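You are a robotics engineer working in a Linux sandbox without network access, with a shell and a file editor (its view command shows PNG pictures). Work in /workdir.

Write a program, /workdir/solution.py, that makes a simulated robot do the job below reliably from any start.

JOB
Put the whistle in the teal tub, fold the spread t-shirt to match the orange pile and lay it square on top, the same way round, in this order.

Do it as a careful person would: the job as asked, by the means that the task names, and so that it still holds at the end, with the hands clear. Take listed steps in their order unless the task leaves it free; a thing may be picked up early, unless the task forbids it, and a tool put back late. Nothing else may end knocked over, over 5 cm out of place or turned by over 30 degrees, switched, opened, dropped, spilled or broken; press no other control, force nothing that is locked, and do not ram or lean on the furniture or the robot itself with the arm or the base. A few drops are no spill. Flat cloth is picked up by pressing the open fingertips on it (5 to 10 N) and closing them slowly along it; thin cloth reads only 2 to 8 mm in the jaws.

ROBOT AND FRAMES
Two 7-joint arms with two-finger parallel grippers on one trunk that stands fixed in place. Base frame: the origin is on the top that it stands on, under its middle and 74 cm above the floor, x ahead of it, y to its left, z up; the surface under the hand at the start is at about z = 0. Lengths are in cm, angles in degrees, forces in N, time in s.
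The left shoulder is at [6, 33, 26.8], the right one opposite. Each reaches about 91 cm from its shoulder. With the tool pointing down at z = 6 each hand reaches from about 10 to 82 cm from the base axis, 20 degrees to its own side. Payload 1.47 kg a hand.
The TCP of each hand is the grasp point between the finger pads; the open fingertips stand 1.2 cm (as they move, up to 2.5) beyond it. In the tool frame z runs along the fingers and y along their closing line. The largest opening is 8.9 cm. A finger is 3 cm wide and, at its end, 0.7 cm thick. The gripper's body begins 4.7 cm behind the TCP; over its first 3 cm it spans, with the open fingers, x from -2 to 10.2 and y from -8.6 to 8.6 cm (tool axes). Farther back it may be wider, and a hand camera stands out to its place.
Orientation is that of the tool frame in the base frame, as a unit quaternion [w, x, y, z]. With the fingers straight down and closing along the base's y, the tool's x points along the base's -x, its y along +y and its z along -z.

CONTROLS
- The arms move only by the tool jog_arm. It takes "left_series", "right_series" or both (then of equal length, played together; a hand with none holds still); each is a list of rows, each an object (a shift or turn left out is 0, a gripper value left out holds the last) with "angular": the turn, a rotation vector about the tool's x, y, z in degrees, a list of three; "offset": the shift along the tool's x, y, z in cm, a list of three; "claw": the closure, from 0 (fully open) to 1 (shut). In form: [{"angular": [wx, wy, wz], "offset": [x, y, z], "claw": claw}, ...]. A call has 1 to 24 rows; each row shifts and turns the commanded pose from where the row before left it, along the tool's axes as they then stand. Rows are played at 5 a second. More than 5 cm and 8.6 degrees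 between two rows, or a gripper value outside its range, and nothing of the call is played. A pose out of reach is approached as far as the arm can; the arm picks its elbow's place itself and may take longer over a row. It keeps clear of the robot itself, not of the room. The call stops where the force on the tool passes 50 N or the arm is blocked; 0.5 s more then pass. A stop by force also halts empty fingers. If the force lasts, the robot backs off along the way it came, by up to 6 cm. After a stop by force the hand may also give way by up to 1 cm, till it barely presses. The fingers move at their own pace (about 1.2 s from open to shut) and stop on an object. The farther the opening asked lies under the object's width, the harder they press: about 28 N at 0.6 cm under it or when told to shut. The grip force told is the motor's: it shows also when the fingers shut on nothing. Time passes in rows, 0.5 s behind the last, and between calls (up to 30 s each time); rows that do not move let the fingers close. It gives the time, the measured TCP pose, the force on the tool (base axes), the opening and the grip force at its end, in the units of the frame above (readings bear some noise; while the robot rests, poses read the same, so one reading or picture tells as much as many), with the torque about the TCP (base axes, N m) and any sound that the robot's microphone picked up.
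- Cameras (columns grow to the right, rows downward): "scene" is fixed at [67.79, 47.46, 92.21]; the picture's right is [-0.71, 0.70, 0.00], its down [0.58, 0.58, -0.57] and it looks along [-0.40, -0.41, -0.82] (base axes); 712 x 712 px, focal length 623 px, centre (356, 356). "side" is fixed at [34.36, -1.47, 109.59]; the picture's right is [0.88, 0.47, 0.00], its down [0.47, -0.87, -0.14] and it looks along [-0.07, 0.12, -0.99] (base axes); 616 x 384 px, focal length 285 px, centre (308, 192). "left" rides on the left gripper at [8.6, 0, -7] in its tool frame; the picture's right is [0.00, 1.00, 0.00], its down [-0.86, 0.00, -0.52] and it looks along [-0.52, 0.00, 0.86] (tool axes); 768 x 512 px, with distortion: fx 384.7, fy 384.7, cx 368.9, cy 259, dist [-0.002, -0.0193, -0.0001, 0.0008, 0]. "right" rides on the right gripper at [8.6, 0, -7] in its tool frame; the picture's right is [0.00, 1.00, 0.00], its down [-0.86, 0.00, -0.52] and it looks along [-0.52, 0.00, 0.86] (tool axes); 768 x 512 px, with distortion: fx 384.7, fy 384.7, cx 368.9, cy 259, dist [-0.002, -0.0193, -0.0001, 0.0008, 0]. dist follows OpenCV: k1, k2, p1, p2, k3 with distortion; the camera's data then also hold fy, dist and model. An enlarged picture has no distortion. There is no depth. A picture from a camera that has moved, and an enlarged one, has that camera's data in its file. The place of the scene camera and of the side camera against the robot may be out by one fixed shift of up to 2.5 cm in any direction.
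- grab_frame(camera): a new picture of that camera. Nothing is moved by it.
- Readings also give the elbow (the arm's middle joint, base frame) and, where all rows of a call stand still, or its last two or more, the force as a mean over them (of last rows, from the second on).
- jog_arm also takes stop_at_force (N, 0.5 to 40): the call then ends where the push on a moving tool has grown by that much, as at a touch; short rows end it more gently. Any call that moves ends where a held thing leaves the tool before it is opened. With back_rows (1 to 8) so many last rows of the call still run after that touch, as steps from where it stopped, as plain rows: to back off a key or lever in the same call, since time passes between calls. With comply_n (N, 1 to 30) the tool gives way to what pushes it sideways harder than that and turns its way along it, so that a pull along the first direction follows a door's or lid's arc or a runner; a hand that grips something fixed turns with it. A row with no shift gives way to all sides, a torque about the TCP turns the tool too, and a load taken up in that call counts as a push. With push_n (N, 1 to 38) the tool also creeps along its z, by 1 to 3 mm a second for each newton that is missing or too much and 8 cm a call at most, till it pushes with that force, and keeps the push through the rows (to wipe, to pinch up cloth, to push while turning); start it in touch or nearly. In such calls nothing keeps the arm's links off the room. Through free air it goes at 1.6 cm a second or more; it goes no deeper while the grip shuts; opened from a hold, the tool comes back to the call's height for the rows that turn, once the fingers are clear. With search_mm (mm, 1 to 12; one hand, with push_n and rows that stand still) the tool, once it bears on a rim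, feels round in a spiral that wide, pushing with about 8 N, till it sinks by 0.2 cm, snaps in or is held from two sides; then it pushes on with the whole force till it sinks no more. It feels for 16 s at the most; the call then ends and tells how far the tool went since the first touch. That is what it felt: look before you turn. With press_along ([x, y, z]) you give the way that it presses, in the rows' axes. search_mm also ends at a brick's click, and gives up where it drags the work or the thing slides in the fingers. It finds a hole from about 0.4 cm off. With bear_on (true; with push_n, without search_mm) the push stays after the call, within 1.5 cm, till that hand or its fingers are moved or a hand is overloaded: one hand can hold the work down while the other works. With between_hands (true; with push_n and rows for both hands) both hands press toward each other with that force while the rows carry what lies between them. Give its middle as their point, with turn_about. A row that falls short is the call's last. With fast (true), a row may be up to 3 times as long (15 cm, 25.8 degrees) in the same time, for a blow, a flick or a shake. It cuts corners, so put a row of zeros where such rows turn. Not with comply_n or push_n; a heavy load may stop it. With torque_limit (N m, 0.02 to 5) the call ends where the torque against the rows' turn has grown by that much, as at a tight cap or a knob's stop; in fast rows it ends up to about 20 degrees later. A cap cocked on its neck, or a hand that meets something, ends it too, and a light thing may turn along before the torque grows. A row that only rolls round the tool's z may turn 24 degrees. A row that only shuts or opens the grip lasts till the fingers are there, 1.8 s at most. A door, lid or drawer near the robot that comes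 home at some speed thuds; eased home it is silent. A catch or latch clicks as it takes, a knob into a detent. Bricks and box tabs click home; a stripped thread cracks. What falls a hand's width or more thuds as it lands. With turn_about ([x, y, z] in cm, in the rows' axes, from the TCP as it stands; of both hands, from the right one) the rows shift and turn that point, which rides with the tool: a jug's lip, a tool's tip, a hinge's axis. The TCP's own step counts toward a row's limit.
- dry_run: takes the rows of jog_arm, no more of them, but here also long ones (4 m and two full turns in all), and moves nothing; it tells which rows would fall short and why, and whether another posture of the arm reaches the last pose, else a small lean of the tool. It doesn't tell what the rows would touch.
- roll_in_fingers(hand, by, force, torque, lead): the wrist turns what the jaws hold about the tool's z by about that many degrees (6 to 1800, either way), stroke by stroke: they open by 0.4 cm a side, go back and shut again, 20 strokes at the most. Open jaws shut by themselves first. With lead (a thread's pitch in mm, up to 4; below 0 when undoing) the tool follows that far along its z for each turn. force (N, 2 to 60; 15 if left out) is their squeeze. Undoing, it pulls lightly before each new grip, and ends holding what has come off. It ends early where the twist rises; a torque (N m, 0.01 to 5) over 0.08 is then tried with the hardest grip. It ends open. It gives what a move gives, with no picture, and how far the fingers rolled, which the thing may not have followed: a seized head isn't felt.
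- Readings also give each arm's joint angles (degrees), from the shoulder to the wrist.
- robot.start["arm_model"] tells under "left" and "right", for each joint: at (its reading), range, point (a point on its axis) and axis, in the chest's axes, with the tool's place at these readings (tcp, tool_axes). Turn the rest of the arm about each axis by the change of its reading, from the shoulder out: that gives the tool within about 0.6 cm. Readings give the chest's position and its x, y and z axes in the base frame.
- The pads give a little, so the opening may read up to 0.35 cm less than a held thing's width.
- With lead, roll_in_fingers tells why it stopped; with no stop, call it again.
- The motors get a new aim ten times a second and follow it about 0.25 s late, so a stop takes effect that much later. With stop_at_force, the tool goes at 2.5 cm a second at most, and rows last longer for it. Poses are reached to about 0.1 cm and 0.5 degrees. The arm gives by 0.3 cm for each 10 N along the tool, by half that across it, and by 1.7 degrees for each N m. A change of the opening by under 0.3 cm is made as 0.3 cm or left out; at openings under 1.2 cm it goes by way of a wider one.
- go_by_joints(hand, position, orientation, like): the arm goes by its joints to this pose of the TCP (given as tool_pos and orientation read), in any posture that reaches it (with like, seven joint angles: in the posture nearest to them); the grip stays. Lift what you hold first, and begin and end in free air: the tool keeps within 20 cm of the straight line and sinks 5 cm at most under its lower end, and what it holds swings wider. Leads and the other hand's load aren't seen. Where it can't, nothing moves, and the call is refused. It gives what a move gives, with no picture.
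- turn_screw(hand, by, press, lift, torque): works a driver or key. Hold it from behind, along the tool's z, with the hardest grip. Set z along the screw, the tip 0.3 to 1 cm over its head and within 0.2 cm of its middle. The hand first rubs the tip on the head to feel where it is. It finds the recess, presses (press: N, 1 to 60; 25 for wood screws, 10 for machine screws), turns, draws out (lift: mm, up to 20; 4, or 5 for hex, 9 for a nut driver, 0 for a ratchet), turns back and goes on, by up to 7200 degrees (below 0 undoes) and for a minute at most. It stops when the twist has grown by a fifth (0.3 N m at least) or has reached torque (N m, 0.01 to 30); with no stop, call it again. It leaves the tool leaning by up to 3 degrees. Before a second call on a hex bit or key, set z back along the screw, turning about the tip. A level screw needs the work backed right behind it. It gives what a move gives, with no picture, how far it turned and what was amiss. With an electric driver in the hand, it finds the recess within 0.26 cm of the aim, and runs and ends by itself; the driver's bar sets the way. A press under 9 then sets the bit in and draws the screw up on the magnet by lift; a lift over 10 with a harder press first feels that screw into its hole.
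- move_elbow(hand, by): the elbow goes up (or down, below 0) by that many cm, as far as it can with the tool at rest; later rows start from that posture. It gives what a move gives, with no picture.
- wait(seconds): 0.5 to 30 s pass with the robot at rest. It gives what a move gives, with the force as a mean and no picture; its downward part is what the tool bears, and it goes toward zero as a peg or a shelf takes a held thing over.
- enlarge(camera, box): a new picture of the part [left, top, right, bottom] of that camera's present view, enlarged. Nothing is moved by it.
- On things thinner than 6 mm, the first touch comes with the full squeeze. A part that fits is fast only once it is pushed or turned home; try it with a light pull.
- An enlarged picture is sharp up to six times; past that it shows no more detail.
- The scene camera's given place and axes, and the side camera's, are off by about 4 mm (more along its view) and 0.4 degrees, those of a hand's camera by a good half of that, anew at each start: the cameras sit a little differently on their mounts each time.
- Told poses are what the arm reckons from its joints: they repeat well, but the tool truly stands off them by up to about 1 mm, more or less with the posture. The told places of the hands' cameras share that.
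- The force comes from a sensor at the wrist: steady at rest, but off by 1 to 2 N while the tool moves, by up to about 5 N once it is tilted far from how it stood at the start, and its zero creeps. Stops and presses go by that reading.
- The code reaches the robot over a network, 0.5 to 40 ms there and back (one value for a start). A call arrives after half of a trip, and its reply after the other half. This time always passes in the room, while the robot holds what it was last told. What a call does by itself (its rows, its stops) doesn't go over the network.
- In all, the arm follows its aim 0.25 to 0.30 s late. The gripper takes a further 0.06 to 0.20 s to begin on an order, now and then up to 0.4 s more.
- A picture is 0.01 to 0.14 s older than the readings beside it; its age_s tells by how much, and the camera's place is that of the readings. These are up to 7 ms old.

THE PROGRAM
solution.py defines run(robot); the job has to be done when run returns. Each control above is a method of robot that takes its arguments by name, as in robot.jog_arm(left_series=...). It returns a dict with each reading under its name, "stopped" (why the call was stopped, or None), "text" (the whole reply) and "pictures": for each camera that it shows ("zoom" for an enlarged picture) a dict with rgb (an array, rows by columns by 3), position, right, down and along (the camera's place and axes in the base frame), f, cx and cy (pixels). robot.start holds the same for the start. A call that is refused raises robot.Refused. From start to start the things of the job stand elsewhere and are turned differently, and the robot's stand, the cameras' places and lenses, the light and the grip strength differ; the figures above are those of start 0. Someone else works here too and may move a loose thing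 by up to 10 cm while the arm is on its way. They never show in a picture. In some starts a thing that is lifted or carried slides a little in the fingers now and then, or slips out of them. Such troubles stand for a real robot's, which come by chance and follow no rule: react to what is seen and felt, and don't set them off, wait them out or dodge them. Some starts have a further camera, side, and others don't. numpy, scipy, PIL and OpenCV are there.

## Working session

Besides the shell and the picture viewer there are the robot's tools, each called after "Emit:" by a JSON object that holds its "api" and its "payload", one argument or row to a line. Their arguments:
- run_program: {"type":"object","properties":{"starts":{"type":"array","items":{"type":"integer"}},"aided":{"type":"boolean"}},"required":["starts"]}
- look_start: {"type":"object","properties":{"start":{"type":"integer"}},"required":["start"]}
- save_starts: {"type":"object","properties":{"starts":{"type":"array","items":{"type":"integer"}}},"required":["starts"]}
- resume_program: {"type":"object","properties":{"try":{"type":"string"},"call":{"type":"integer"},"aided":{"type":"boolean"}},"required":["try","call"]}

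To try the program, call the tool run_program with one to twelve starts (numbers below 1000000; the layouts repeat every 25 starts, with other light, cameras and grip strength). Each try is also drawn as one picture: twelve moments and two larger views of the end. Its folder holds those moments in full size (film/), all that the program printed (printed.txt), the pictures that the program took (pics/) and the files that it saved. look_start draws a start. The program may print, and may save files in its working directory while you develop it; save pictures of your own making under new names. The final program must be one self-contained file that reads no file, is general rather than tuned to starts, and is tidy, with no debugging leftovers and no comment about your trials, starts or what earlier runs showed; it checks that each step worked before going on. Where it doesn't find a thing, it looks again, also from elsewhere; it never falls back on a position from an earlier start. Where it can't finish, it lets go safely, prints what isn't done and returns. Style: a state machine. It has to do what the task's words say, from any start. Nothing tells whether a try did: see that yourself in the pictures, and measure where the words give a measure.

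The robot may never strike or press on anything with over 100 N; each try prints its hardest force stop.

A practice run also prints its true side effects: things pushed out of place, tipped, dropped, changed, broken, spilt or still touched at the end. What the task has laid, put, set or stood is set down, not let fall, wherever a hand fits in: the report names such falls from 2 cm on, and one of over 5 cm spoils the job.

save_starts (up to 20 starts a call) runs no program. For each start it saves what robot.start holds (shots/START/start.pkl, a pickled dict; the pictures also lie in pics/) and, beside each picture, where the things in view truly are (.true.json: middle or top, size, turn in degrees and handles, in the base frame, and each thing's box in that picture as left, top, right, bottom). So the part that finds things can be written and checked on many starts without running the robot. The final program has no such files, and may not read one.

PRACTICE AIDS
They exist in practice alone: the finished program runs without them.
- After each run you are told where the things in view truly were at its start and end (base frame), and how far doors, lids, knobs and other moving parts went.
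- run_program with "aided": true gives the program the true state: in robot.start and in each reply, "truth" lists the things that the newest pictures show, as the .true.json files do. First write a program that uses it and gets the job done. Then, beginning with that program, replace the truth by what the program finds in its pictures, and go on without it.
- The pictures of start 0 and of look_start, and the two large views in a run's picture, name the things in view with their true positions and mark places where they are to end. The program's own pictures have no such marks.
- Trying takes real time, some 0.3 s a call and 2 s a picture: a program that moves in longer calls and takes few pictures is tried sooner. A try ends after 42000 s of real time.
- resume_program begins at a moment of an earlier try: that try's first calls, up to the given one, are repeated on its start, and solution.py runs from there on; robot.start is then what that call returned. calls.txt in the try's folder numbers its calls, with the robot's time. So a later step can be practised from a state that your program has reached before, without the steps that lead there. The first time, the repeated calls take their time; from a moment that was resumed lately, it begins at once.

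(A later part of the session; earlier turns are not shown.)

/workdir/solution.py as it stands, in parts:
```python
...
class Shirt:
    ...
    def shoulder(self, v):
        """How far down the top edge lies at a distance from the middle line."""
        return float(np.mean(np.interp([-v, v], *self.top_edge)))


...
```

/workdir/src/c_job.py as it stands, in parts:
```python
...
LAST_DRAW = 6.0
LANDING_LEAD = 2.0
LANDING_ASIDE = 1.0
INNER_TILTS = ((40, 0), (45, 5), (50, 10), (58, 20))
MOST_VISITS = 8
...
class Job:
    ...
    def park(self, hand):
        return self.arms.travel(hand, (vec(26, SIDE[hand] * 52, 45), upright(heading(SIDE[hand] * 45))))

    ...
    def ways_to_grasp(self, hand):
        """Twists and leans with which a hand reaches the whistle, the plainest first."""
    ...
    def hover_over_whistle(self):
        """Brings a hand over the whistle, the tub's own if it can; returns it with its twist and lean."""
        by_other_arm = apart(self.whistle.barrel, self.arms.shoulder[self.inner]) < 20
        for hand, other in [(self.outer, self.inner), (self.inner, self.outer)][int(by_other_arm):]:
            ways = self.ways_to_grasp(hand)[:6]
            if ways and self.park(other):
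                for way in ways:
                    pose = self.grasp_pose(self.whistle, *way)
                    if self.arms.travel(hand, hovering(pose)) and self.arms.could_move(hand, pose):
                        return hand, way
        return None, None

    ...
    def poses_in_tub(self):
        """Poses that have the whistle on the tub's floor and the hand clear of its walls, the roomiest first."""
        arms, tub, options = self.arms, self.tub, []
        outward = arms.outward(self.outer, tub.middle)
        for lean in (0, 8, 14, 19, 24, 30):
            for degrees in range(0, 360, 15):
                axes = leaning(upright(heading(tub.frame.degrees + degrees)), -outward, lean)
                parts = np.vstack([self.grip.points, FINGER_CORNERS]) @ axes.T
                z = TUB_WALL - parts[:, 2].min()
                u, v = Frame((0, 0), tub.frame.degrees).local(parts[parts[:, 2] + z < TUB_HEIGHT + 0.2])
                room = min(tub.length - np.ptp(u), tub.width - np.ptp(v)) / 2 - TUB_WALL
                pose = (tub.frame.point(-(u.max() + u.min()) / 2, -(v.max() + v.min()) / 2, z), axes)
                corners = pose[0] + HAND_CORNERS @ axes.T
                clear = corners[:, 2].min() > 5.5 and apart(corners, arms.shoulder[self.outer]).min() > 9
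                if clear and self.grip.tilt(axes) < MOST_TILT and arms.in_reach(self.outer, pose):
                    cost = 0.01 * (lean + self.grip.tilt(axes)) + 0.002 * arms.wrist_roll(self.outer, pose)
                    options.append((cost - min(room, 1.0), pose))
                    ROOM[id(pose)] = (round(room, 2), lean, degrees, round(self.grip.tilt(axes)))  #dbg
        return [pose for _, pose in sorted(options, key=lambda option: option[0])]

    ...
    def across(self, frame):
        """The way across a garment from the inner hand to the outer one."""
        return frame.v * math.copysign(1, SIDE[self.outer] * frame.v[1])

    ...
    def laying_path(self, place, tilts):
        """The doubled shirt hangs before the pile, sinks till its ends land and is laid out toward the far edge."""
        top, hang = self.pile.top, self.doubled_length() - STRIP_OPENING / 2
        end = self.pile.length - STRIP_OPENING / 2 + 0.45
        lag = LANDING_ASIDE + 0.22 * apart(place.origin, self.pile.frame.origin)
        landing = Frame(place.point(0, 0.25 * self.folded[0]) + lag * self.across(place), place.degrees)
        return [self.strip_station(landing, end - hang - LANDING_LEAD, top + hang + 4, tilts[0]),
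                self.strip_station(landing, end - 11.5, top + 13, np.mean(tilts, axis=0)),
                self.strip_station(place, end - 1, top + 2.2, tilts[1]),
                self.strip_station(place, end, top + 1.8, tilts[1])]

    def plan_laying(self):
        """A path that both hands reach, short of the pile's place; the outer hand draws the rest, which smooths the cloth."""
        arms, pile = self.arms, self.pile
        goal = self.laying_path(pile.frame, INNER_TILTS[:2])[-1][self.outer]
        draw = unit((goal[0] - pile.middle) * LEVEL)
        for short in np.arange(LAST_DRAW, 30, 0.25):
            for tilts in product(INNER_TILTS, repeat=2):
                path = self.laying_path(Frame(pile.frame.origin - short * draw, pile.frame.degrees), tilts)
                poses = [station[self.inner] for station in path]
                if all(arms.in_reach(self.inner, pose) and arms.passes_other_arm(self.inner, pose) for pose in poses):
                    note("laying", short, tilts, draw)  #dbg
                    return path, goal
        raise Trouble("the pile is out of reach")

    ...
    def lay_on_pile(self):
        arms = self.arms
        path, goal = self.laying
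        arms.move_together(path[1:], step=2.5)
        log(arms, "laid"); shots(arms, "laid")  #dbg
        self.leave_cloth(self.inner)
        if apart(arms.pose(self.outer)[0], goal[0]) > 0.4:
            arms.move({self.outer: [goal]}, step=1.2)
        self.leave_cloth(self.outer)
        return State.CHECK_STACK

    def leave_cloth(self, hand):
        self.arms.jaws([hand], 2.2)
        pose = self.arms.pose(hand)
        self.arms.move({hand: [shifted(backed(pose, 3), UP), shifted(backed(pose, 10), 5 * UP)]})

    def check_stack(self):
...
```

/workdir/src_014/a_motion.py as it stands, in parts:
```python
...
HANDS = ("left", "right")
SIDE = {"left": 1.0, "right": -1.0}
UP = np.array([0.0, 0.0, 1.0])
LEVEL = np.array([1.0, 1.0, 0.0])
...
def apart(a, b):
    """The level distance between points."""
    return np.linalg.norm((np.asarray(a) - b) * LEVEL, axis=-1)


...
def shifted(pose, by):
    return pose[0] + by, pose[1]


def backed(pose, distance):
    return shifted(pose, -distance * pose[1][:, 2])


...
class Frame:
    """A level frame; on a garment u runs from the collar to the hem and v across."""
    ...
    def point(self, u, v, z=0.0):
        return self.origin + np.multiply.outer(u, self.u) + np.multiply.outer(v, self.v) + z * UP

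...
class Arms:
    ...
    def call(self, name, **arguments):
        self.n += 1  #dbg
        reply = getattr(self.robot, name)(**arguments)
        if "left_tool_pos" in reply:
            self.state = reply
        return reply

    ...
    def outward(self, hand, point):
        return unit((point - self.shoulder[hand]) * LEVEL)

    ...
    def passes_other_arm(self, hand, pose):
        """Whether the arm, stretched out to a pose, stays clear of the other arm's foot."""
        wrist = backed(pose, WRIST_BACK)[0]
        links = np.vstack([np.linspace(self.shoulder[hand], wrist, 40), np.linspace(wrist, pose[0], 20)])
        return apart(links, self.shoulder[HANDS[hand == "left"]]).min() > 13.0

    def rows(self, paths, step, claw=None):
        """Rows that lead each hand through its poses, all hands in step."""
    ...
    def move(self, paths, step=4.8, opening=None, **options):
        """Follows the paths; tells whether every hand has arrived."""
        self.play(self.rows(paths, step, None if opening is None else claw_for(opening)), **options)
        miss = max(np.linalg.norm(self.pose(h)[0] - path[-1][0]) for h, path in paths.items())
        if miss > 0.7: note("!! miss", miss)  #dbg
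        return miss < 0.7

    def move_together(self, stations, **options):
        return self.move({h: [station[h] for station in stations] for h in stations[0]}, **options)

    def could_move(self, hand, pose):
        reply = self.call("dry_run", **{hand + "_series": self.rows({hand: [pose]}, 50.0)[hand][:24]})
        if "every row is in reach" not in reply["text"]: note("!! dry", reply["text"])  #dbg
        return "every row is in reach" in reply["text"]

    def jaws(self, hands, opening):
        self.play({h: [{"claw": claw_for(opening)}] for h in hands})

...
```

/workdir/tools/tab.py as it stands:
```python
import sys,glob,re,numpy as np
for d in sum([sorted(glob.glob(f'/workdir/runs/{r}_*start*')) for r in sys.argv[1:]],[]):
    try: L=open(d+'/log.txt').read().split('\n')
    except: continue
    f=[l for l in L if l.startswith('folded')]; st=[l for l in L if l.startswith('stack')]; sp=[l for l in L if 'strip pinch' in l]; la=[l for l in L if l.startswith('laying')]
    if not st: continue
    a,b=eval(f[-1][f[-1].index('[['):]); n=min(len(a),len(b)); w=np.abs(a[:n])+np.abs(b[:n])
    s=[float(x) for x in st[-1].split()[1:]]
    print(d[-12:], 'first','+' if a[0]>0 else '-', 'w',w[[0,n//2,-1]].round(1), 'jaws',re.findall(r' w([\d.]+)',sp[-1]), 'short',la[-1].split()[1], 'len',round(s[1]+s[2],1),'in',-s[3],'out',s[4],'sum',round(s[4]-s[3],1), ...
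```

View /workdir/view/a.png

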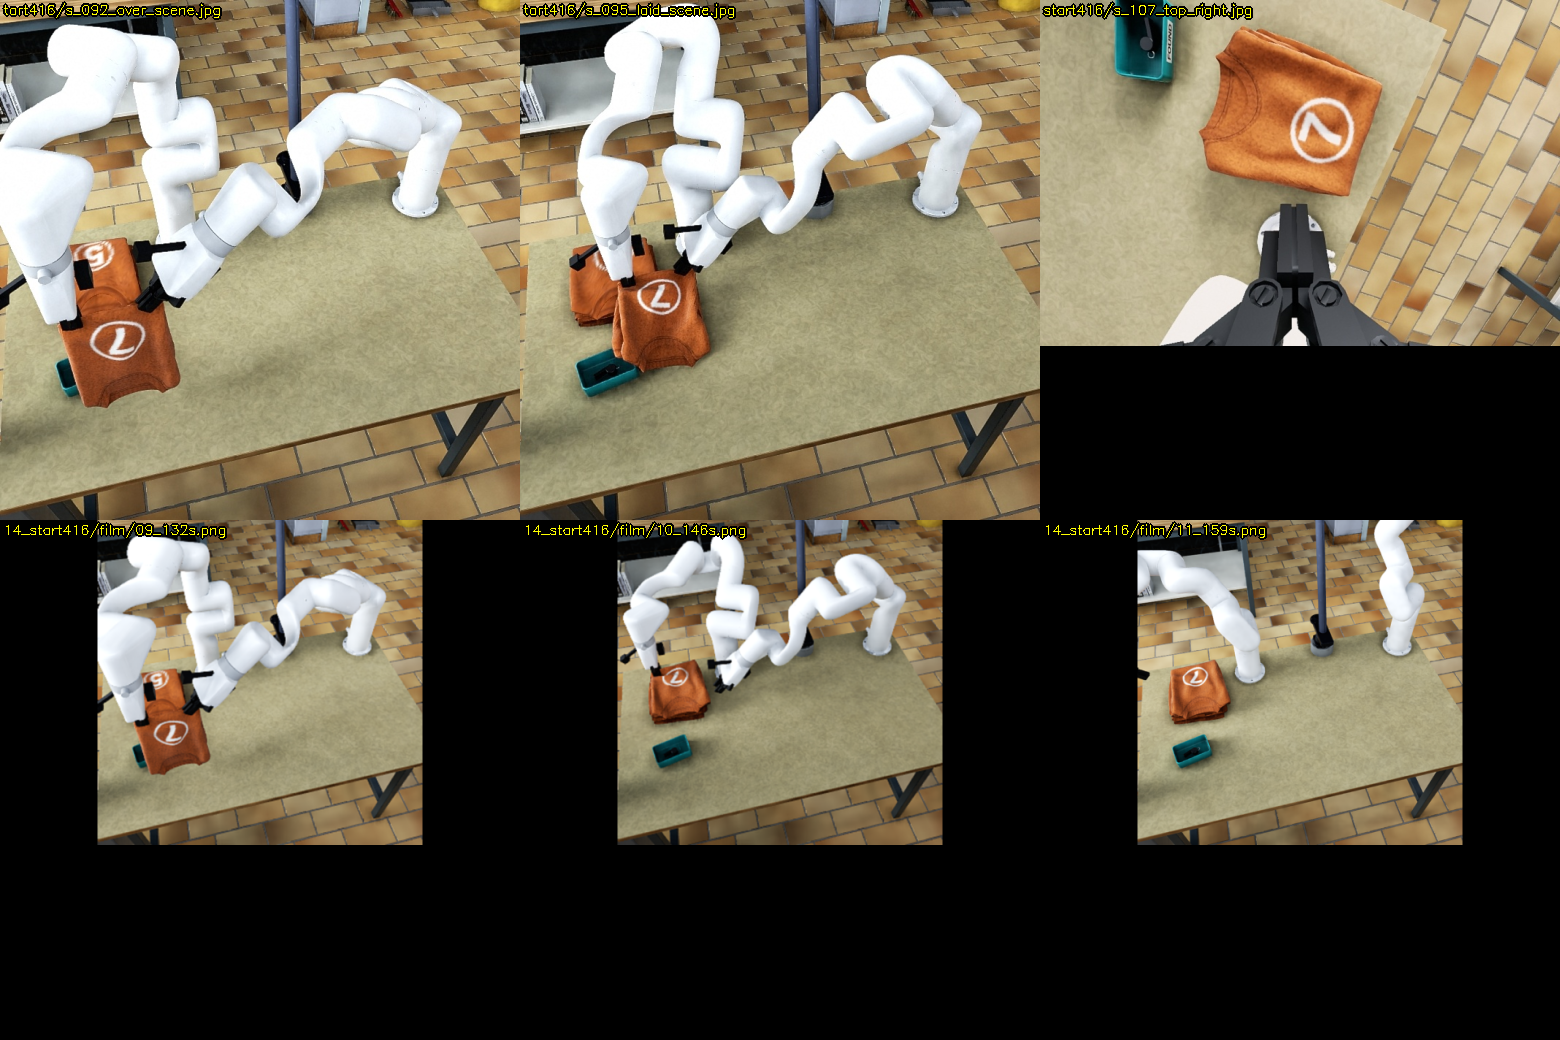

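```bash
cd /workdir && python3 - <<'E'
p='src/c_job.py'; s=open(p).read()
def rep(a,b,n=1):
    global s
    assert s.count(a)>=1,a
    assert n!=1 or s.count(a)==1,(s.count(a),a)
    s=s.replace(a,b)
rep('''LANDING_ASIDE = 1.0
''','''LANDING_ASIDE = 2.4
DRAW_BOW = 0.4
''')
rep('''        lag = LANDING_ASIDE + 0.22 * apart(place.origin, self.pile.frame.origin)
        landing = Frame(place.point(0, 0.25 * self.folded[0]) + lag * self.across(place), place.degrees)
''','''        landing = Frame(place.point(0, 0.25 * self.folded[0]) + LANDING_ASIDE * self.across(place), place.degrees)
''')
rep('''                    return path, goal
''','''                    bow = DRAW_BOW * (short - LAST_DRAW) * self.across(pile.frame)
                    return path, [shifted(goal, bow - 0.5 * short * draw), goal]
''')
rep('''        path, goal = self.laying
        arms.move_together(path[1:], step=2.5)
''','''        path, draw = self.laying
        arms.move_together(path[1:], step=2.5)
''')
rep('''        if apart(arms.pose(self.outer)[0], goal[0]) > 0.4:
            arms.move({self.outer: [goal]}, step=1.2)
''','''        arms.move({self.outer: draw}, step=1.2)
''')
rep('''        self.arms.jaws([hand], 2.2)
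        pose = self.arms.pose(hand)
        self.arms.move({hand: [shifted(backed(pose, 3), UP), shifted(backed(pose, 10), 5 * UP)]})
''','''        """Opens the jaws and draws the hand off, away from the other arm where that one bars the straight way."""
        arms = self.arms
        arms.jaws([hand], 2.2)
        pose = arms.pose(hand)
        away = arms.outward(OTHER[hand], pose[0])
        for aside in (0, 1, 2.5, 4):
            path = [shifted(backed(pose, 3), UP + aside * away), shifted(backed(pose, 10), 5 * UP + 3 * aside * away)]
            if arms.could_move(hand, *path):
                break
        arms.move({hand: path})
''')
rep('''        for hand, other in [(self.outer, self.inner), (self.inner, self.outer)][int(by_other_arm):]:
            ways = self.ways_to_grasp(hand)[:6]
            if ways and self.park(other):''','''        for hand in [self.inner] if by_other_arm else [self.outer, self.inner]:
            ways = self.ways_to_grasp(hand)[:6]
            if ways and self.park(OTHER[hand]):''')
open(p,'w').write(s)
p='src/a_motion.py'; s=open(p).read()
rep('''SIDE = {"left": 1.0, "right": -1.0}
''','''OTHER = {"left": "right", "right": "left"}
SIDE = {"left": 1.0, "right": -1.0}
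''')
rep('self.shoulder[HANDS[hand == "left"]]','self.shoulder[OTHER[hand]]')
rep('''    def could_move(self, hand, pose):
        reply = self.call("dry_run", **{hand + "_series": self.rows({hand: [pose]}, 50.0)[hand][:24]})''',
'''    def could_move(self, hand, *path):
        reply = self.call("dry_run", **{hand + "_series": self.rows({hand: path}, 50.0)[hand][:24]})''')
open(p,'w').write(s)
E
cat tools/build.py; python3 tools/build.py dbg '{"LOOKS":1}' && python3 tools/laytest.py | sed -n '1,2p;11p;17,18p' && python3 tools/tubtest.py | head -3 && python3 -m pyflakes solution.py 2>&1 | head
```

```text
"""build.py final | build.py dbg 'python config text'"""
import sys,re
parts=[open(f'/workdir/src/{n}.py').read() for n in ('a_motion','b_sight','c_job')]
text=''.join(parts)
if sys.argv[1]=='final':
    text=''.join(l for l in text.splitlines(True) if not l.rstrip().endswith('#dbg'))
else:
    text+=open('/workdir/src/z_dbg.py').read()+"\nSTOP_AT=None; SKIP_WHISTLE=False; VAR={}; LOOKS=True; RESUME=None; RESUME_AT=None\n"+(sys.argv[2] if len(sys.argv)>2 else '')+"\n"
if len(sys.argv)>3:
    import base64
    text+="RESUME=%r\n"%base64.b64encode(open(sys.argv[3],'rb').read()).decode()
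compile(text,'solution.py','exec')
open('/workdir/solution.py','w').write(text)
print(len(text.splitlines()),'lines')
1290 lines
0 pile [45.5, 45.3] 1 tub [22.6, 46.7] 73.0 short 6.0 ((40, 0), (40, 0)) clear 1.4 lying 0.0
1 pile [45.5, 35.3] 1 tub [23.4, 35.2] 95.0 short 6.0 ((40, 0), (40, 0)) clear 1.7 lying 0.0
10 pile [45.5, 45.3] 1 tub [25.0, 38.5] 89.0 short 6.0 ((40, 0), (40, 0)) clear 0.8 lying 0.0
16 pile [14.5, -55.3] 181 tub [39.6, -58.1] -77.0 short 18.0 ((50, 10), (40, 0)) clear 0.0 lying 0.0
17 pile [45.5, 55.3] 1 tub [13.8, 46.8] 117.0 short 7.75 ((40, 0), (58, 20)) clear 6.3 lying 6.2
0 r 21.5 rel 33 ((180, 15), 89, (np.float64(0.7), 8, 0, 22)) ((0, 0), 92, (np.float64(0.67), 8, 0, 8))
1 r 17.5 rel 88 ((180, 15), 47, (np.float64(0.55), 14, 270, 29)) ((0, 0), 49, (np.float64(0.51), 14, 270, 14))
2 r 15.6 rel 66 ((180, 0), 31, (np.float64(0.48), 19, 0, 19)) ((0, 0), 33, (np.float64(0.52), 19, 255, 19))
python3.13: No module named pyflakes
```

```bash
cd /workdir && sed -i 's/cost = 0.01 \* (lean + self.grip.tilt(axes)) + 0.002/cost = 0.005 * lean + 0.015 * self.grip.tilt(axes) + 0.002/' src/c_job.py && python3 tools/build.py dbg '' && python3 tools/tubtest.py | sed 's/np.float64//g' | cut -c1-70 | head -12
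```

```text
1290 lines
0 r 21.5 rel 33 ((180, 15), 89, ((0.7), 8, 0, 22)) ((0, 0), 92, ((0.67
1 r 17.5 rel 88 ((180, 15), 47, ((0.55), 14, 270, 29)) ((0, 0), 49, ((
2 r 15.6 rel 66 ((180, 0), 31, ((0.48), 19, 0, 19)) ((0, 0), 33, ((0.5
3 r 13.7 rel 83 inner ((0, 0), 14, ((0.27), 24, 0, 24))
4 r 13.8 rel 83 ((0, 0), 14, ((0.27), 24, 0, 24)) ((0, 0), 14, ((0.27)
5 missing True False
6 missing True False
7 r 19.9 rel 59 ((180, 15), 72, ((0.78), 8, 0, 20)) ((0, 0), 71, ((0.5
8 r 15.4 rel 88 ((180, 15), 27, ((0.53), 19, 180, 24)) ((0, 0), 33, ((
9 r 16.7 rel 83 ((0, 0), 40, ((0.46), 19, 240, 19)) ((0, 0), 40, ((0.4
10 r 19.8 rel 73 ((20, 15), 65, ((0.77), 14, 75, 8)) ((0, 0), 70, ((0.
11 r 15.4 rel 80 ((180, 0), 26, ((0.44), 19, 0, 19)) ((0, 0), 28, ((0.
```

Emit:
{"api": "run_program", "payload": {
  "starts": [516,501,513,503,508,515,510,500,520,522,505,507]
}}

```text
start 516: the program ran to its end; ended at 158 s after 112 calls; force stops 0; side effects: none; picture: runs/015_start516/film.png
truly, at the start (base frame, cm): whistle middle [37.8, 27.3, 0.9], turned -135.0 degrees; teal tub top [39.6, -58.1, 0.4], turned -77.0 degrees; orange t-shirt middle [31.4, -6.7, 0.2], its own corners (two of the hem, then the upper outer ends) [[5.2, 11.1, 0.2], [5.7, -25.3, 0.3], [44.5, -33.9, 0.3], [43.7, 21.0, 0.3]], the middle of its top edge [53.8, -6.3, 0.2], 100% lying open; teal tub middle [39.6, -58.1, 2.0], turned -77.0 degrees; folded orange t-shirt middle [14.5, -55.3, 3.1], turned -89.0 degrees; folded orange t-shirt middle [15.3, -54.8, 1.0], turned -91.0 degrees
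truly, at the end (base frame, cm): whistle middle [40.5, -57.7, 1.3], turned -173.0 degrees; teal tub top [39.6, -58.1, 0.4], turned -77.0 degrees; orange t-shirt middle [15.0, -55.7, 5.4], its own corners (two of the hem, then the upper outer ends) [[26.4, -50.7, 5.0], [26.2, -64.0, 5.0], [20.7, -50.6, 5.8], [21.7, -54.4, 5.8]], the middle of its top edge [26.7, -57.8, 4.8], 27% lying open; folded orange t-shirt middle [14.5, -55.3, 3.1], turned -89.0 degrees; folded orange t-shirt middle [15.3, -54.8, 1.0], turned -91.0 degrees; teal tub middle [39.6, -58.1, 2.0], turned -77.0 degrees

start 501: the program ran to its end; ended at 147 s after 102 calls; force stops 0; side effects: none; picture: runs/015_start501/film.png
truly, at the start (base frame, cm): whistle middle [28.8, -39.4, 0.9], turned -95.0 degrees; teal tub top [23.4, 35.2, 0.4], turned 95.0 degrees; orange t-shirt middle [36.6, -8.7, 0.2], its own corners (two of the hem, then the upper outer ends) [[63.7, -25.2, 0.2], [61.3, 11.2, 0.3], [22.1, 17.9, 0.3], [25.8, -36.9, 0.3]], the middle of its top edge [14.2, -10.1, 0.2], 100% lying open; folded orange t-shirt middle [45.5, 35.3, 3.1], turned 91.0 degrees; folded orange t-shirt middle [44.7, 34.8, 1.0], turned 89.0 degrees
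truly, at the end (base frame, cm): whistle middle [22.6, 35.2, 1.3], turned 3.0 degrees; teal tub top [23.4, 35.2, 0.4], turned 95.0 degrees; orange t-shirt middle [45.5, 34.8, 5.3], its own corners (two of the hem, then the upper outer ends) [[34.1, 26.0, 5.3], [34.4, 39.1, 4.8], [39.0, 36.5, 6.0], [38.3, 34.7, 4.6]], the middle of its top edge [33.9, 34.1, 4.2], 29% lying open; folded orange t-shirt middle [45.6, 35.3, 3.1], turned 91.0 degrees; folded orange t-shirt middle [44.7, 34.8, 1.0], turned 89.0 degrees; teal tub middle [23.4, 35.2, 2.0], turned 95.0 degrees

start 513: the program ran to its end; ended at 162 s after 120 calls; force stops 0; side effects: none; picture: runs/015_start513/film.png
truly, at the start (base frame, cm): whistle middle [36.5, -38.6, 0.9], turned -19.0 degrees; teal tub top [22.0, 32.2, 0.4], turned 85.0 degrees; orange t-shirt middle [35.4, -7.3, 0.2], its own corners (two of the hem, then the upper outer ends) [[61.9, -24.8, 0.2], [60.8, 11.7, 0.3], [21.9, 19.7, 0.3], [23.5, -35.1, 0.3]], the middle of its top edge [13.0, -8.0, 0.2], 100% lying open; folded orange t-shirt middle [45.5, 35.3, 3.1], turned 91.0 degrees; folded orange t-shirt middle [44.7, 34.8, 1.0], turned 89.0 degrees; teal tub middle [22.0, 32.2, 2.0], turned 85.0 degrees
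truly, at the end (base frame, cm): whistle middle [20.2, 32.9, 1.3], turned -82.0 degrees; teal tub top [21.6, 32.2, 0.4], turned 84.0 degrees; orange t-shirt middle [46.3, 33.9, 5.3], its own corners (two of the hem, then the upper outer ends) [[35.1, 24.6, 4.1], [35.1, 37.6, 4.6], [39.5, 32.7, 5.6], [39.8, 34.7, 6.0]], the middle of its top edge [34.7, 35.0, 4.3], 29% lying open; folded orange t-shirt middle [45.6, 35.3, 3.1], turned 91.0 degrees; folded orange t-shirt middle [44.7, 34.8, 1.0], turned 89.0 degrees; teal tub middle [21.6, 32.2, 2.0], turned 84.0 degrees

start 503: the program ran to its end; ended at 166 s after 120 calls; force stops 0; side effects: none; picture: runs/015_start503/film.png
truly, at the start (base frame, cm): whistle middle [49.8, -34.1, 0.9], turned -58.0 degrees; teal tub top [18.5, 38.7, 0.4], turned 108.0 degrees; orange t-shirt middle [32.8, -5.5, 0.2], its own corners (two of the hem, then the upper outer ends) [[61.6, -18.8, 0.2], [55.1, 17.1, 0.3], [15.5, 19.3, 0.3], [25.2, -34.7, 0.3]], the middle of its top edge [10.8, -9.4, 0.2], 100% lying open; folded orange t-shirt middle [45.5, 40.3, 3.1], turned 91.0 degrees; folded orange t-shirt middle [44.7, 39.8, 1.0], turned 89.0 degrees; teal tub middle [18.5, 38.7, 2.0], turned 108.0 degrees
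truly, at the end (base frame, cm): whistle middle [17.7, 37.8, 1.3], turned 115.0 degrees; teal tub top [18.4, 38.7, 0.4], turned 108.0 degrees; orange t-shirt middle [45.8, 39.7, 5.4], its own corners (two of the hem, then the upper outer ends) [[34.8, 30.4, 4.7], [34.5, 42.7, 4.9], [40.7, 36.1, 6.0], [39.3, 44.1, 5.7]], the middle of its top edge [33.9, 39.4, 4.4], 27% lying open; folded orange t-shirt middle [45.6, 40.3, 3.1], turned 91.0 degrees; folded orange t-shirt middle [44.7, 39.8, 1.0], turned 89.0 degrees; teal tub middle [18.4, 38.7, 2.0], turned 108.0 degrees

start 508: the program ran to its end; ended at 136 s after 101 calls; force stops 0; side effects: none; picture: runs/015_start508/film.png
truly, at the start (base frame, cm): whistle middle [33.0, -37.2, 0.9], turned -102.0 degrees; teal tub top [21.3, 30.9, 0.4], turned 80.0 degrees; orange t-shirt middle [31.4, -7.2, 0.2], its own corners (two of the hem, then the upper outer ends) [[58.9, -23.0, 0.2], [55.6, 13.4, 0.3], [16.2, 19.0, 0.3], [21.3, -35.7, 0.3]], the middle of its top edge [9.1, -9.3, 0.2], 100% lying open; folded orange t-shirt middle [45.5, 35.3, 3.1], turned 91.0 degrees; folded orange t-shirt middle [44.7, 34.8, 1.0], turned 89.0 degrees; teal tub middle [21.3, 30.9, 2.0], turned 80.0 degrees
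truly, at the end (base frame, cm): whistle middle [20.3, 30.3, 1.3], turned 82.0 degrees; teal tub top [21.2, 31.0, 0.4], turned 81.0 degrees; orange t-shirt middle [45.9, 34.8, 5.7], its own corners (two of the hem, then the upper outer ends) [[34.7, 26.8, 5.0], [34.7, 39.3, 4.6], [40.6, 36.4, 5.6], [41.0, 36.3, 6.0]], the middle of its top edge [33.8, 34.6, 4.3], 28% lying open; folded orange t-shirt middle [45.5, 35.3, 3.1], turned 91.0 degrees; folded orange t-shirt middle [44.7, 34.8, 1.0], turned 89.0 degrees; teal tub middle [21.2, 31.0, 2.0], turned 81.0 degrees

start 515: the program ran to its end; ended at 167 s after 120 calls; force stops 0; side effects: none; picture: runs/015_start515/film.png
truly, at the start (base frame, cm): whistle middle [55.1, -31.3, 0.9], turned 95.0 degrees; teal tub top [20.2, 37.4, 0.4], turned 117.0 degrees; orange t-shirt middle [36.1, -8.6, 0.2], its own corners (two of the hem, then the upper outer ends) [[63.9, -23.9, 0.2], [59.9, 12.4, 0.3], [20.5, 17.3, 0.3], [26.5, -37.3, 0.3]], the middle of its top edge [13.8, -11.1, 0.2], 100% lying open; folded orange t-shirt middle [45.5, 35.3, 3.1], turned 91.0 degrees; folded orange t-shirt middle [44.7, 34.8, 1.0], turned 89.0 degrees; teal tub middle [20.2, 37.4, 2.0], turned 117.0 degrees
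truly, at the end (base frame, cm): whistle middle [18.5, 37.3, 1.3], turned -49.0 degrees; teal tub top [20.2, 37.3, 0.4], turned 117.0 degrees; orange t-shirt middle [45.6, 34.7, 5.4], its own corners (two of the hem, then the upper outer ends) [[34.3, 26.7, 4.8], [34.3, 38.5, 4.8], [39.3, 35.1, 5.4], [41.1, 34.7, 5.8]], the middle of its top edge [34.0, 34.2, 4.7], 28% lying open; folded orange t-shirt middle [45.5, 35.3, 3.1], turned 91.0 degrees; folded orange t-shirt middle [44.7, 34.8, 1.0], turned 89.0 degrees; teal tub middle [20.2, 37.3, 2.0], turned 117.0 degrees

start 510: the program ran to its end; ended at 149 s after 102 calls; force stops 0; side effects: none; picture: runs/015_start510/film.png
truly, at the start (base frame, cm): whistle middle [41.6, -30.4, 0.9], turned 39.0 degrees; teal tub top [25.0, 38.5, 0.4], turned 89.0 degrees; orange t-shirt middle [33.1, -4.4, 0.2], its own corners (two of the hem, then the upper outer ends) [[59.2, -22.5, 0.2], [59.0, 14.0, 0.3], [20.3, 23.0, 0.3], [20.6, -31.9, 0.3]], the middle of its top edge [10.7, -4.5, 0.2], 100% lying open; folded orange t-shirt middle [45.5, 45.3, 3.1], turned 91.0 degrees; folded orange t-shirt middle [44.7, 44.8, 1.0], turned 89.0 degrees; teal tub middle [25.0, 38.5, 2.0], turned 89.0 degrees
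truly, at the end (base frame, cm): whistle middle [25.3, 38.9, 1.3], turned -146.0 degrees; teal tub top [25.1, 38.5, 0.4], turned 89.0 degrees; orange t-shirt middle [45.5, 45.2, 5.6], its own corners (two of the hem, then the upper outer ends) [[34.0, 37.6, 4.5], [34.5, 49.8, 4.8], [39.7, 43.3, 6.5], [38.0, 48.4, 6.1]], the middle of its top edge [34.1, 44.0, 4.3], 27% lying open; folded orange t-shirt middle [45.5, 45.3, 3.1], turned 91.0 degrees; folded orange t-shirt middle [44.7, 44.8, 1.0], turned 89.0 degrees; teal tub middle [25.1, 38.5, 2.0], turned 89.0 degrees

start 500: the program ran to its end; ended at 141 s after 101 calls; force stops 0; side effects: none; picture: runs/015_start500/film.png
truly, at the start (base frame, cm): whistle middle [51.2, -26.1, 0.9], turned -80.0 degrees; teal tub top [22.6, 46.7, 0.4], turned 73.0 degrees; orange t-shirt middle [31.9, 0.7, 0.2], its own corners (two of the hem, then the upper outer ends) [[60.1, -13.8, 0.2], [55.1, 22.3, 0.3], [15.6, 26.1, 0.3], [23.1, -28.2, 0.3]], the middle of its top edge [9.7, -2.4, 0.2], 100% lying open; folded orange t-shirt middle [45.5, 45.3, 3.1], turned 91.0 degrees; folded orange t-shirt middle [44.7, 44.8, 1.0], turned 89.0 degrees; teal tub middle [22.6, 46.7, 2.0], turned 73.0 degrees
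truly, at the end (base frame, cm): whistle middle [21.9, 45.5, 1.3], turned 65.0 degrees; teal tub top [22.7, 46.7, 0.4], turned 73.0 degrees; orange t-shirt middle [45.6, 44.9, 5.4], its own corners (two of the hem, then the upper outer ends) [[34.7, 37.4, 4.9], [33.5, 51.2, 5.1], [41.2, 42.0, 5.6], [41.0, 39.3, 6.5]], the middle of its top edge [33.7, 45.4, 4.2], 27% lying open; folded orange t-shirt middle [45.6, 45.3, 3.1], turned 91.0 degrees; folded orange t-shirt middle [44.7, 44.8, 1.0], turned 89.0 degrees; teal tub middle [22.7, 46.7, 2.0], turned 73.0 degrees

start 520: the program ran to its end; ended at 139 s after 101 calls; force stops 0; side effects: none; picture: runs/015_start520/film.png
truly, at the start (base frame, cm): whistle middle [37.7, -31.5, 0.9], turned -43.0 degrees; teal tub top [21.6, 39.2, 0.4], turned 112.0 degrees; orange t-shirt middle [36.4, 2.0, 0.2], its own corners (two of the hem, then the upper outer ends) [[63.3, -14.7, 0.2], [61.3, 21.7, 0.3], [22.2, 28.7, 0.3], [25.3, -26.1, 0.3]], the middle of its top edge [14.0, 0.8, 0.2], 100% lying open; folded orange t-shirt middle [45.5, 45.3, 3.1], turned 91.0 degrees; folded orange t-shirt middle [44.7, 44.8, 1.0], turned 89.0 degrees; teal tub middle [21.6, 39.2, 2.0], turned 112.0 degrees
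truly, at the end (base frame, cm): whistle middle [21.0, 38.8, 1.3], turned 25.0 degrees; teal tub top [21.6, 39.2, 0.4], turned 112.0 degrees; orange t-shirt middle [46.1, 44.9, 5.3], its own corners (two of the hem, then the upper outer ends) [[35.7, 34.1, 4.3], [33.8, 51.8, 4.8], [41.1, 39.1, 5.1], [40.4, 47.5, 4.7]], the middle of its top edge [33.9, 45.3, 4.3], 29% lying open; folded orange t-shirt middle [45.6, 45.3, 3.1], turned 91.0 degrees; folded orange t-shirt middle [44.7, 44.8, 1.0], turned 89.0 degrees; teal tub middle [21.6, 39.2, 2.0], turned 112.0 degrees

start 522: the program ran to its end; ended at 168 s after 121 calls; force stops 0; side effects: none; picture: runs/015_start522/film.png
truly, at the start (base frame, cm): whistle middle [21.5, -28.8, 0.9], turned -116.0 degrees; teal tub top [21.0, 49.7, 0.4], turned 104.0 degrees; orange t-shirt middle [33.4, 5.8, 0.2], its own corners (two of the hem, then the upper outer ends) [[60.3, -11.1, 0.2], [58.4, 25.3, 0.3], [19.3, 32.5, 0.3], [22.1, -22.3, 0.3]], the middle of its top edge [11.0, 4.6, 0.2], 100% lying open; folded orange t-shirt middle [45.5, 55.3, 3.1], turned 91.0 degrees; folded orange t-shirt middle [44.7, 54.8, 1.0], turned 89.0 degrees; teal tub middle [21.0, 49.7, 2.0], turned 104.0 degrees
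truly, at the end (base frame, cm): whistle middle [20.7, 48.6, 1.3], turned 40.0 degrees; teal tub top [21.1, 49.7, 0.4], turned 104.0 degrees; orange t-shirt middle [46.4, 54.8, 5.5], its own corners (two of the hem, then the upper outer ends) [[35.5, 46.8, 4.8], [34.0, 60.8, 5.2], [42.5, 51.2, 5.7], [41.8, 49.9, 6.4]], the middle of its top edge [34.3, 55.0, 4.3], 28% lying open; folded orange t-shirt middle [45.5, 55.3, 3.1], turned 91.0 degrees; folded orange t-shirt middle [44.7, 54.8, 1.0], turned 89.0 degrees; teal tub middle [21.1, 49.7, 2.0], turned 104.0 degrees

start 505: the program ran to its end; ended at 141 s after 101 calls; force stops 0; side effects: none; picture: runs/015_start505/film.png
truly, at the start (base frame, cm): whistle middle [47.3, -29.2, 0.9], turned -80.0 degrees; teal tub top [14.4, 46.4, 0.4], turned 76.0 degrees; orange t-shirt middle [30.9, 1.9, 0.2], its own corners (two of the hem, then the upper outer ends) [[58.3, -14.1, 0.2], [55.3, 22.2, 0.3], [16.0, 28.2, 0.3], [20.5, -26.5, 0.3]], the middle of its top edge [8.6, 0.1, 0.2], 100% lying open; folded orange t-shirt middle [45.5, 45.3, 3.1], turned 91.0 degrees; folded orange t-shirt middle [44.7, 44.8, 1.0], turned 89.0 degrees
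truly, at the end (base frame, cm): whistle middle [14.9, 46.2, 1.3], turned -170.0 degrees; teal tub top [14.5, 46.4, 0.4], turned 76.0 degrees; orange t-shirt middle [45.9, 45.2, 5.5], its own corners (two of the hem, then the upper outer ends) [[35.6, 37.2, 4.6], [35.0, 51.3, 4.6], [38.0, 42.5, 5.5], [40.6, 47.1, 5.8]], the middle of its top edge [34.3, 44.2, 4.3], 28% lying open; folded orange t-shirt middle [45.5, 45.3, 3.1], turned 91.0 degrees; folded orange t-shirt middle [44.7, 44.8, 1.0], turned 89.0 degrees; teal tub middle [14.5, 46.4, 2.0], turned 76.0 degrees

start 507: the program ran to its end; ended at 143 s after 100 calls; force stops 0; side effects: none; picture: runs/015_start507/film.png
truly, at the start (base frame, cm): whistle middle [39.6, -29.3, 0.9], turned -129.0 degrees; teal tub top [19.0, 48.1, 0.4], turned 108.0 degrees; orange t-shirt middle [32.6, 6.3, 0.2], its own corners (two of the hem, then the upper outer ends) [[60.1, -9.5, 0.2], [56.8, 26.8, 0.3], [17.5, 32.5, 0.3], [22.5, -22.2, 0.3]], the middle of its top edge [10.3, 4.3, 0.2], 100% lying open; folded orange t-shirt middle [45.5, 55.3, 3.1], turned 91.0 degrees; folded orange t-shirt middle [44.7, 54.8, 1.0], turned 89.0 degrees; teal tub middle [19.0, 48.1, 2.0], turned 108.0 degrees
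truly, at the end (base frame, cm): whistle middle [18.5, 47.4, 1.3], turned 20.0 degrees; teal tub top [19.1, 48.1, 0.4], turned 108.0 degrees; orange t-shirt middle [46.4, 55.0, 5.5], its own corners (two of the hem, then the upper outer ends) [[36.1, 48.8, 5.2], [34.3, 62.7, 4.9], [40.2, 52.3, 6.1], [41.9, 50.4, 6.8]], the middle of its top edge [34.4, 55.1, 4.3], 28% lying open; folded orange t-shirt middle [45.5, 55.3, 3.1], turned 91.0 degrees; folded orange t-shirt middle [44.7, 54.8, 1.0], turned 89.0 degrees; teal tub middle [19.1, 48.1, 2.0], turned 108.0 degrees
```

```bash
cd /workdir; python3 tools/judge.py 015 516 501 513 503 508 515 510 500 520 522 505 507; python3 tools/tab.py 015; grep -H '!!' runs/015_*/log.txt | grep -v "stopped in row" | cut -c1-260; cat runs/015_*/printed.txt; grep -H -A1 "down t" runs/015_*/log.txt | grep -v '^--' | cut -c10-90 | paste - - | awk '{print $1,$6,$7,$(NF-2),$(NF-1),$NF}'
```

```text
015_start500 first - w [17.9 18.4 19. ] jaws ['0.75', '0.6'] short 6.0 len 1.5 in 1.49 out 0.03 sum 1.5 []
015_start501 first + w [18.3 18.9 19. ] jaws ['0.72', '0.47'] short 6.0 len 1.3 in 2.61 out 0.42 sum 3.0 []
015_start503 first + w [18.4 18.6 18.8] jaws ['0.72', '0.64'] short 6.0 len 1.4 in 1.29 out -0.47 sum 0.8 []
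015_start505 first - w [19.  19.4 19.7] jaws ['0.72', '0.69'] short 6.0 len 1.6 in 1.09 out 0.93 sum 2.0 []
015_start507 first - w [18.4 19.4 20.3] jaws ['0.68', '0.65'] short 7.5 len 2.1 in 1.65 out -0.01 sum 1.6 []
015_start508 first + w [19.2 19.4 19.6] jaws ['0.79', '0.68'] short 6.0 len 0.8 in 1.53 out -0.85 sum 0.7 []
015_start510 first + w [17.9 18.3 18.5] jaws ['0.64', '0.44'] short 6.0 len 1.2 in 1.77 out 0.65 sum 2.4 []
015_start513 first + w [19.5 17.3 18.9] jaws ['0.68', '0.65'] short 6.0 len 0.6 in 1.83 out -1.02 sum 0.8 []
015_start515 first + w [18.8 19.1 19.1] jaws ['0.76', '0.68'] short 6.0 len 1.2 in 1.71 out -0.34 sum 1.4 []
015_start516 first - w [18.1 18.6 19.5] jaws ['0.67', '0.71'] short 17.75 len 1.7 in 0.05 out 1.18 sum 1.2 []
015_start520 first - w [17.6 19.2 19.7] jaws ['0.73', '0.73'] short 6.0 len 2.6 in 1.93 out 0.17 sum 2.1 []
015_start522 first - w [18.3 19.2 20.2] jaws ['0.77', '0.65'] short 7.5 len 2.2 in 1.56 out -0.45 sum 1.1 []
runs/015_start503/log.txt:!! miss 0.71
runs/015_start513/log.txt:!! miss 0.79
runs/015_start513/log.txt:!! miss 0.71
runs/015_start513/log.txt:!! miss 0.79
runs/015_start515/log.txt:!! miss 0.71
runs/015_start516/log.txt:!! miss 0.73
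runs/015_start516/log.txt:!! dry left hand would fall short: row 1, 2 (row 1: the arm would meet the robot's body; short by 3.8 cm and 0.0 degrees; no clear posture reaches the last pose from here; it does with the tool turned by [0.0, 12.0, -10.0] degrees abo
runs/015_start516/log.txt:!! refused right [14.4, -39.2, 18.5] [-0.02, 0.68, -0.73] [0.02, -0.73, -0.68]
runs/015_start522/log.txt:!! miss 0.78
start500/log.txt:[26] [22.7,47.4,4.1] F[-0.1,0.0,1.3] [22.72, 47.38, 4.44]
start501/log.txt:[26] [24.8,35.4,4.3] F[-0.3,0.0,0.5] [24.69, 35.36, 4.69]
start503/log.txt:[24] [32.0,18.9,2.9] F[0.3,-0.1,0.7] [32.0, 18.8, 3.0]
start503/log.txt:[45] [18.4,39.0,3.5] F[0.1,0.5,1.2] [18.36, 38.99, 3.68]
start505/log.txt:[26] [14.0,46.7,3.8] F[0.1,0.2,0.9] [14.05, 46.65, 3.99]
start507/log.txt:[26] [20.4,48.4,3.7] F[-0.4,-0.4,1.4] [20.32, 48.38, 4.1]
start508/log.txt:[26] [21.4,32.1,3.8] F[-0.2,1.3,1.0] [21.37, 32.12, 4.16]
start510/log.txt:[26] [24.4,38.2,3.7] F[-0.2,0.1,-0.2] [24.44, 38.25, 3.82]
start513/log.txt:[24] [38.4,17.0,3.0] F[-0.2,0.2,0.4] [38.4, 17.0, 3.0]
start513/log.txt:[45] [21.5,31.7,3.5] F[-1.2,-1.2,0.7] [21.53, 31.83, 3.55]
start515/log.txt:[24] [36.8,15.8,2.9] F[-0.3,-0.2,0.4] [36.8, 15.8, 3.0]
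start515/log.txt:[45] [20.5,37.0,3.5] F[0.2,-0.4,0.5] [20.44, 36.88, 3.72]
start516/log.txt:[26] [39.2,-57.9,3.3] F[-0.2,0.3,0.2] [39.24, -57.96, 3.4]
start520/log.txt:[26] [22.7,39.6,4.1] F[-0.5,0.5,1.0] [22.72, 39.69, 4.5]
start522/log.txt:[24] [38.2,-18.2,3.4] F[-0.3,0.4,0.4] [38.22, -18.32, 3.42]
start522/log.txt:[45] [21.7,49.5,3.4] F[0.0,0.1,0.2] [21.72, 49.58, 3.67]
```

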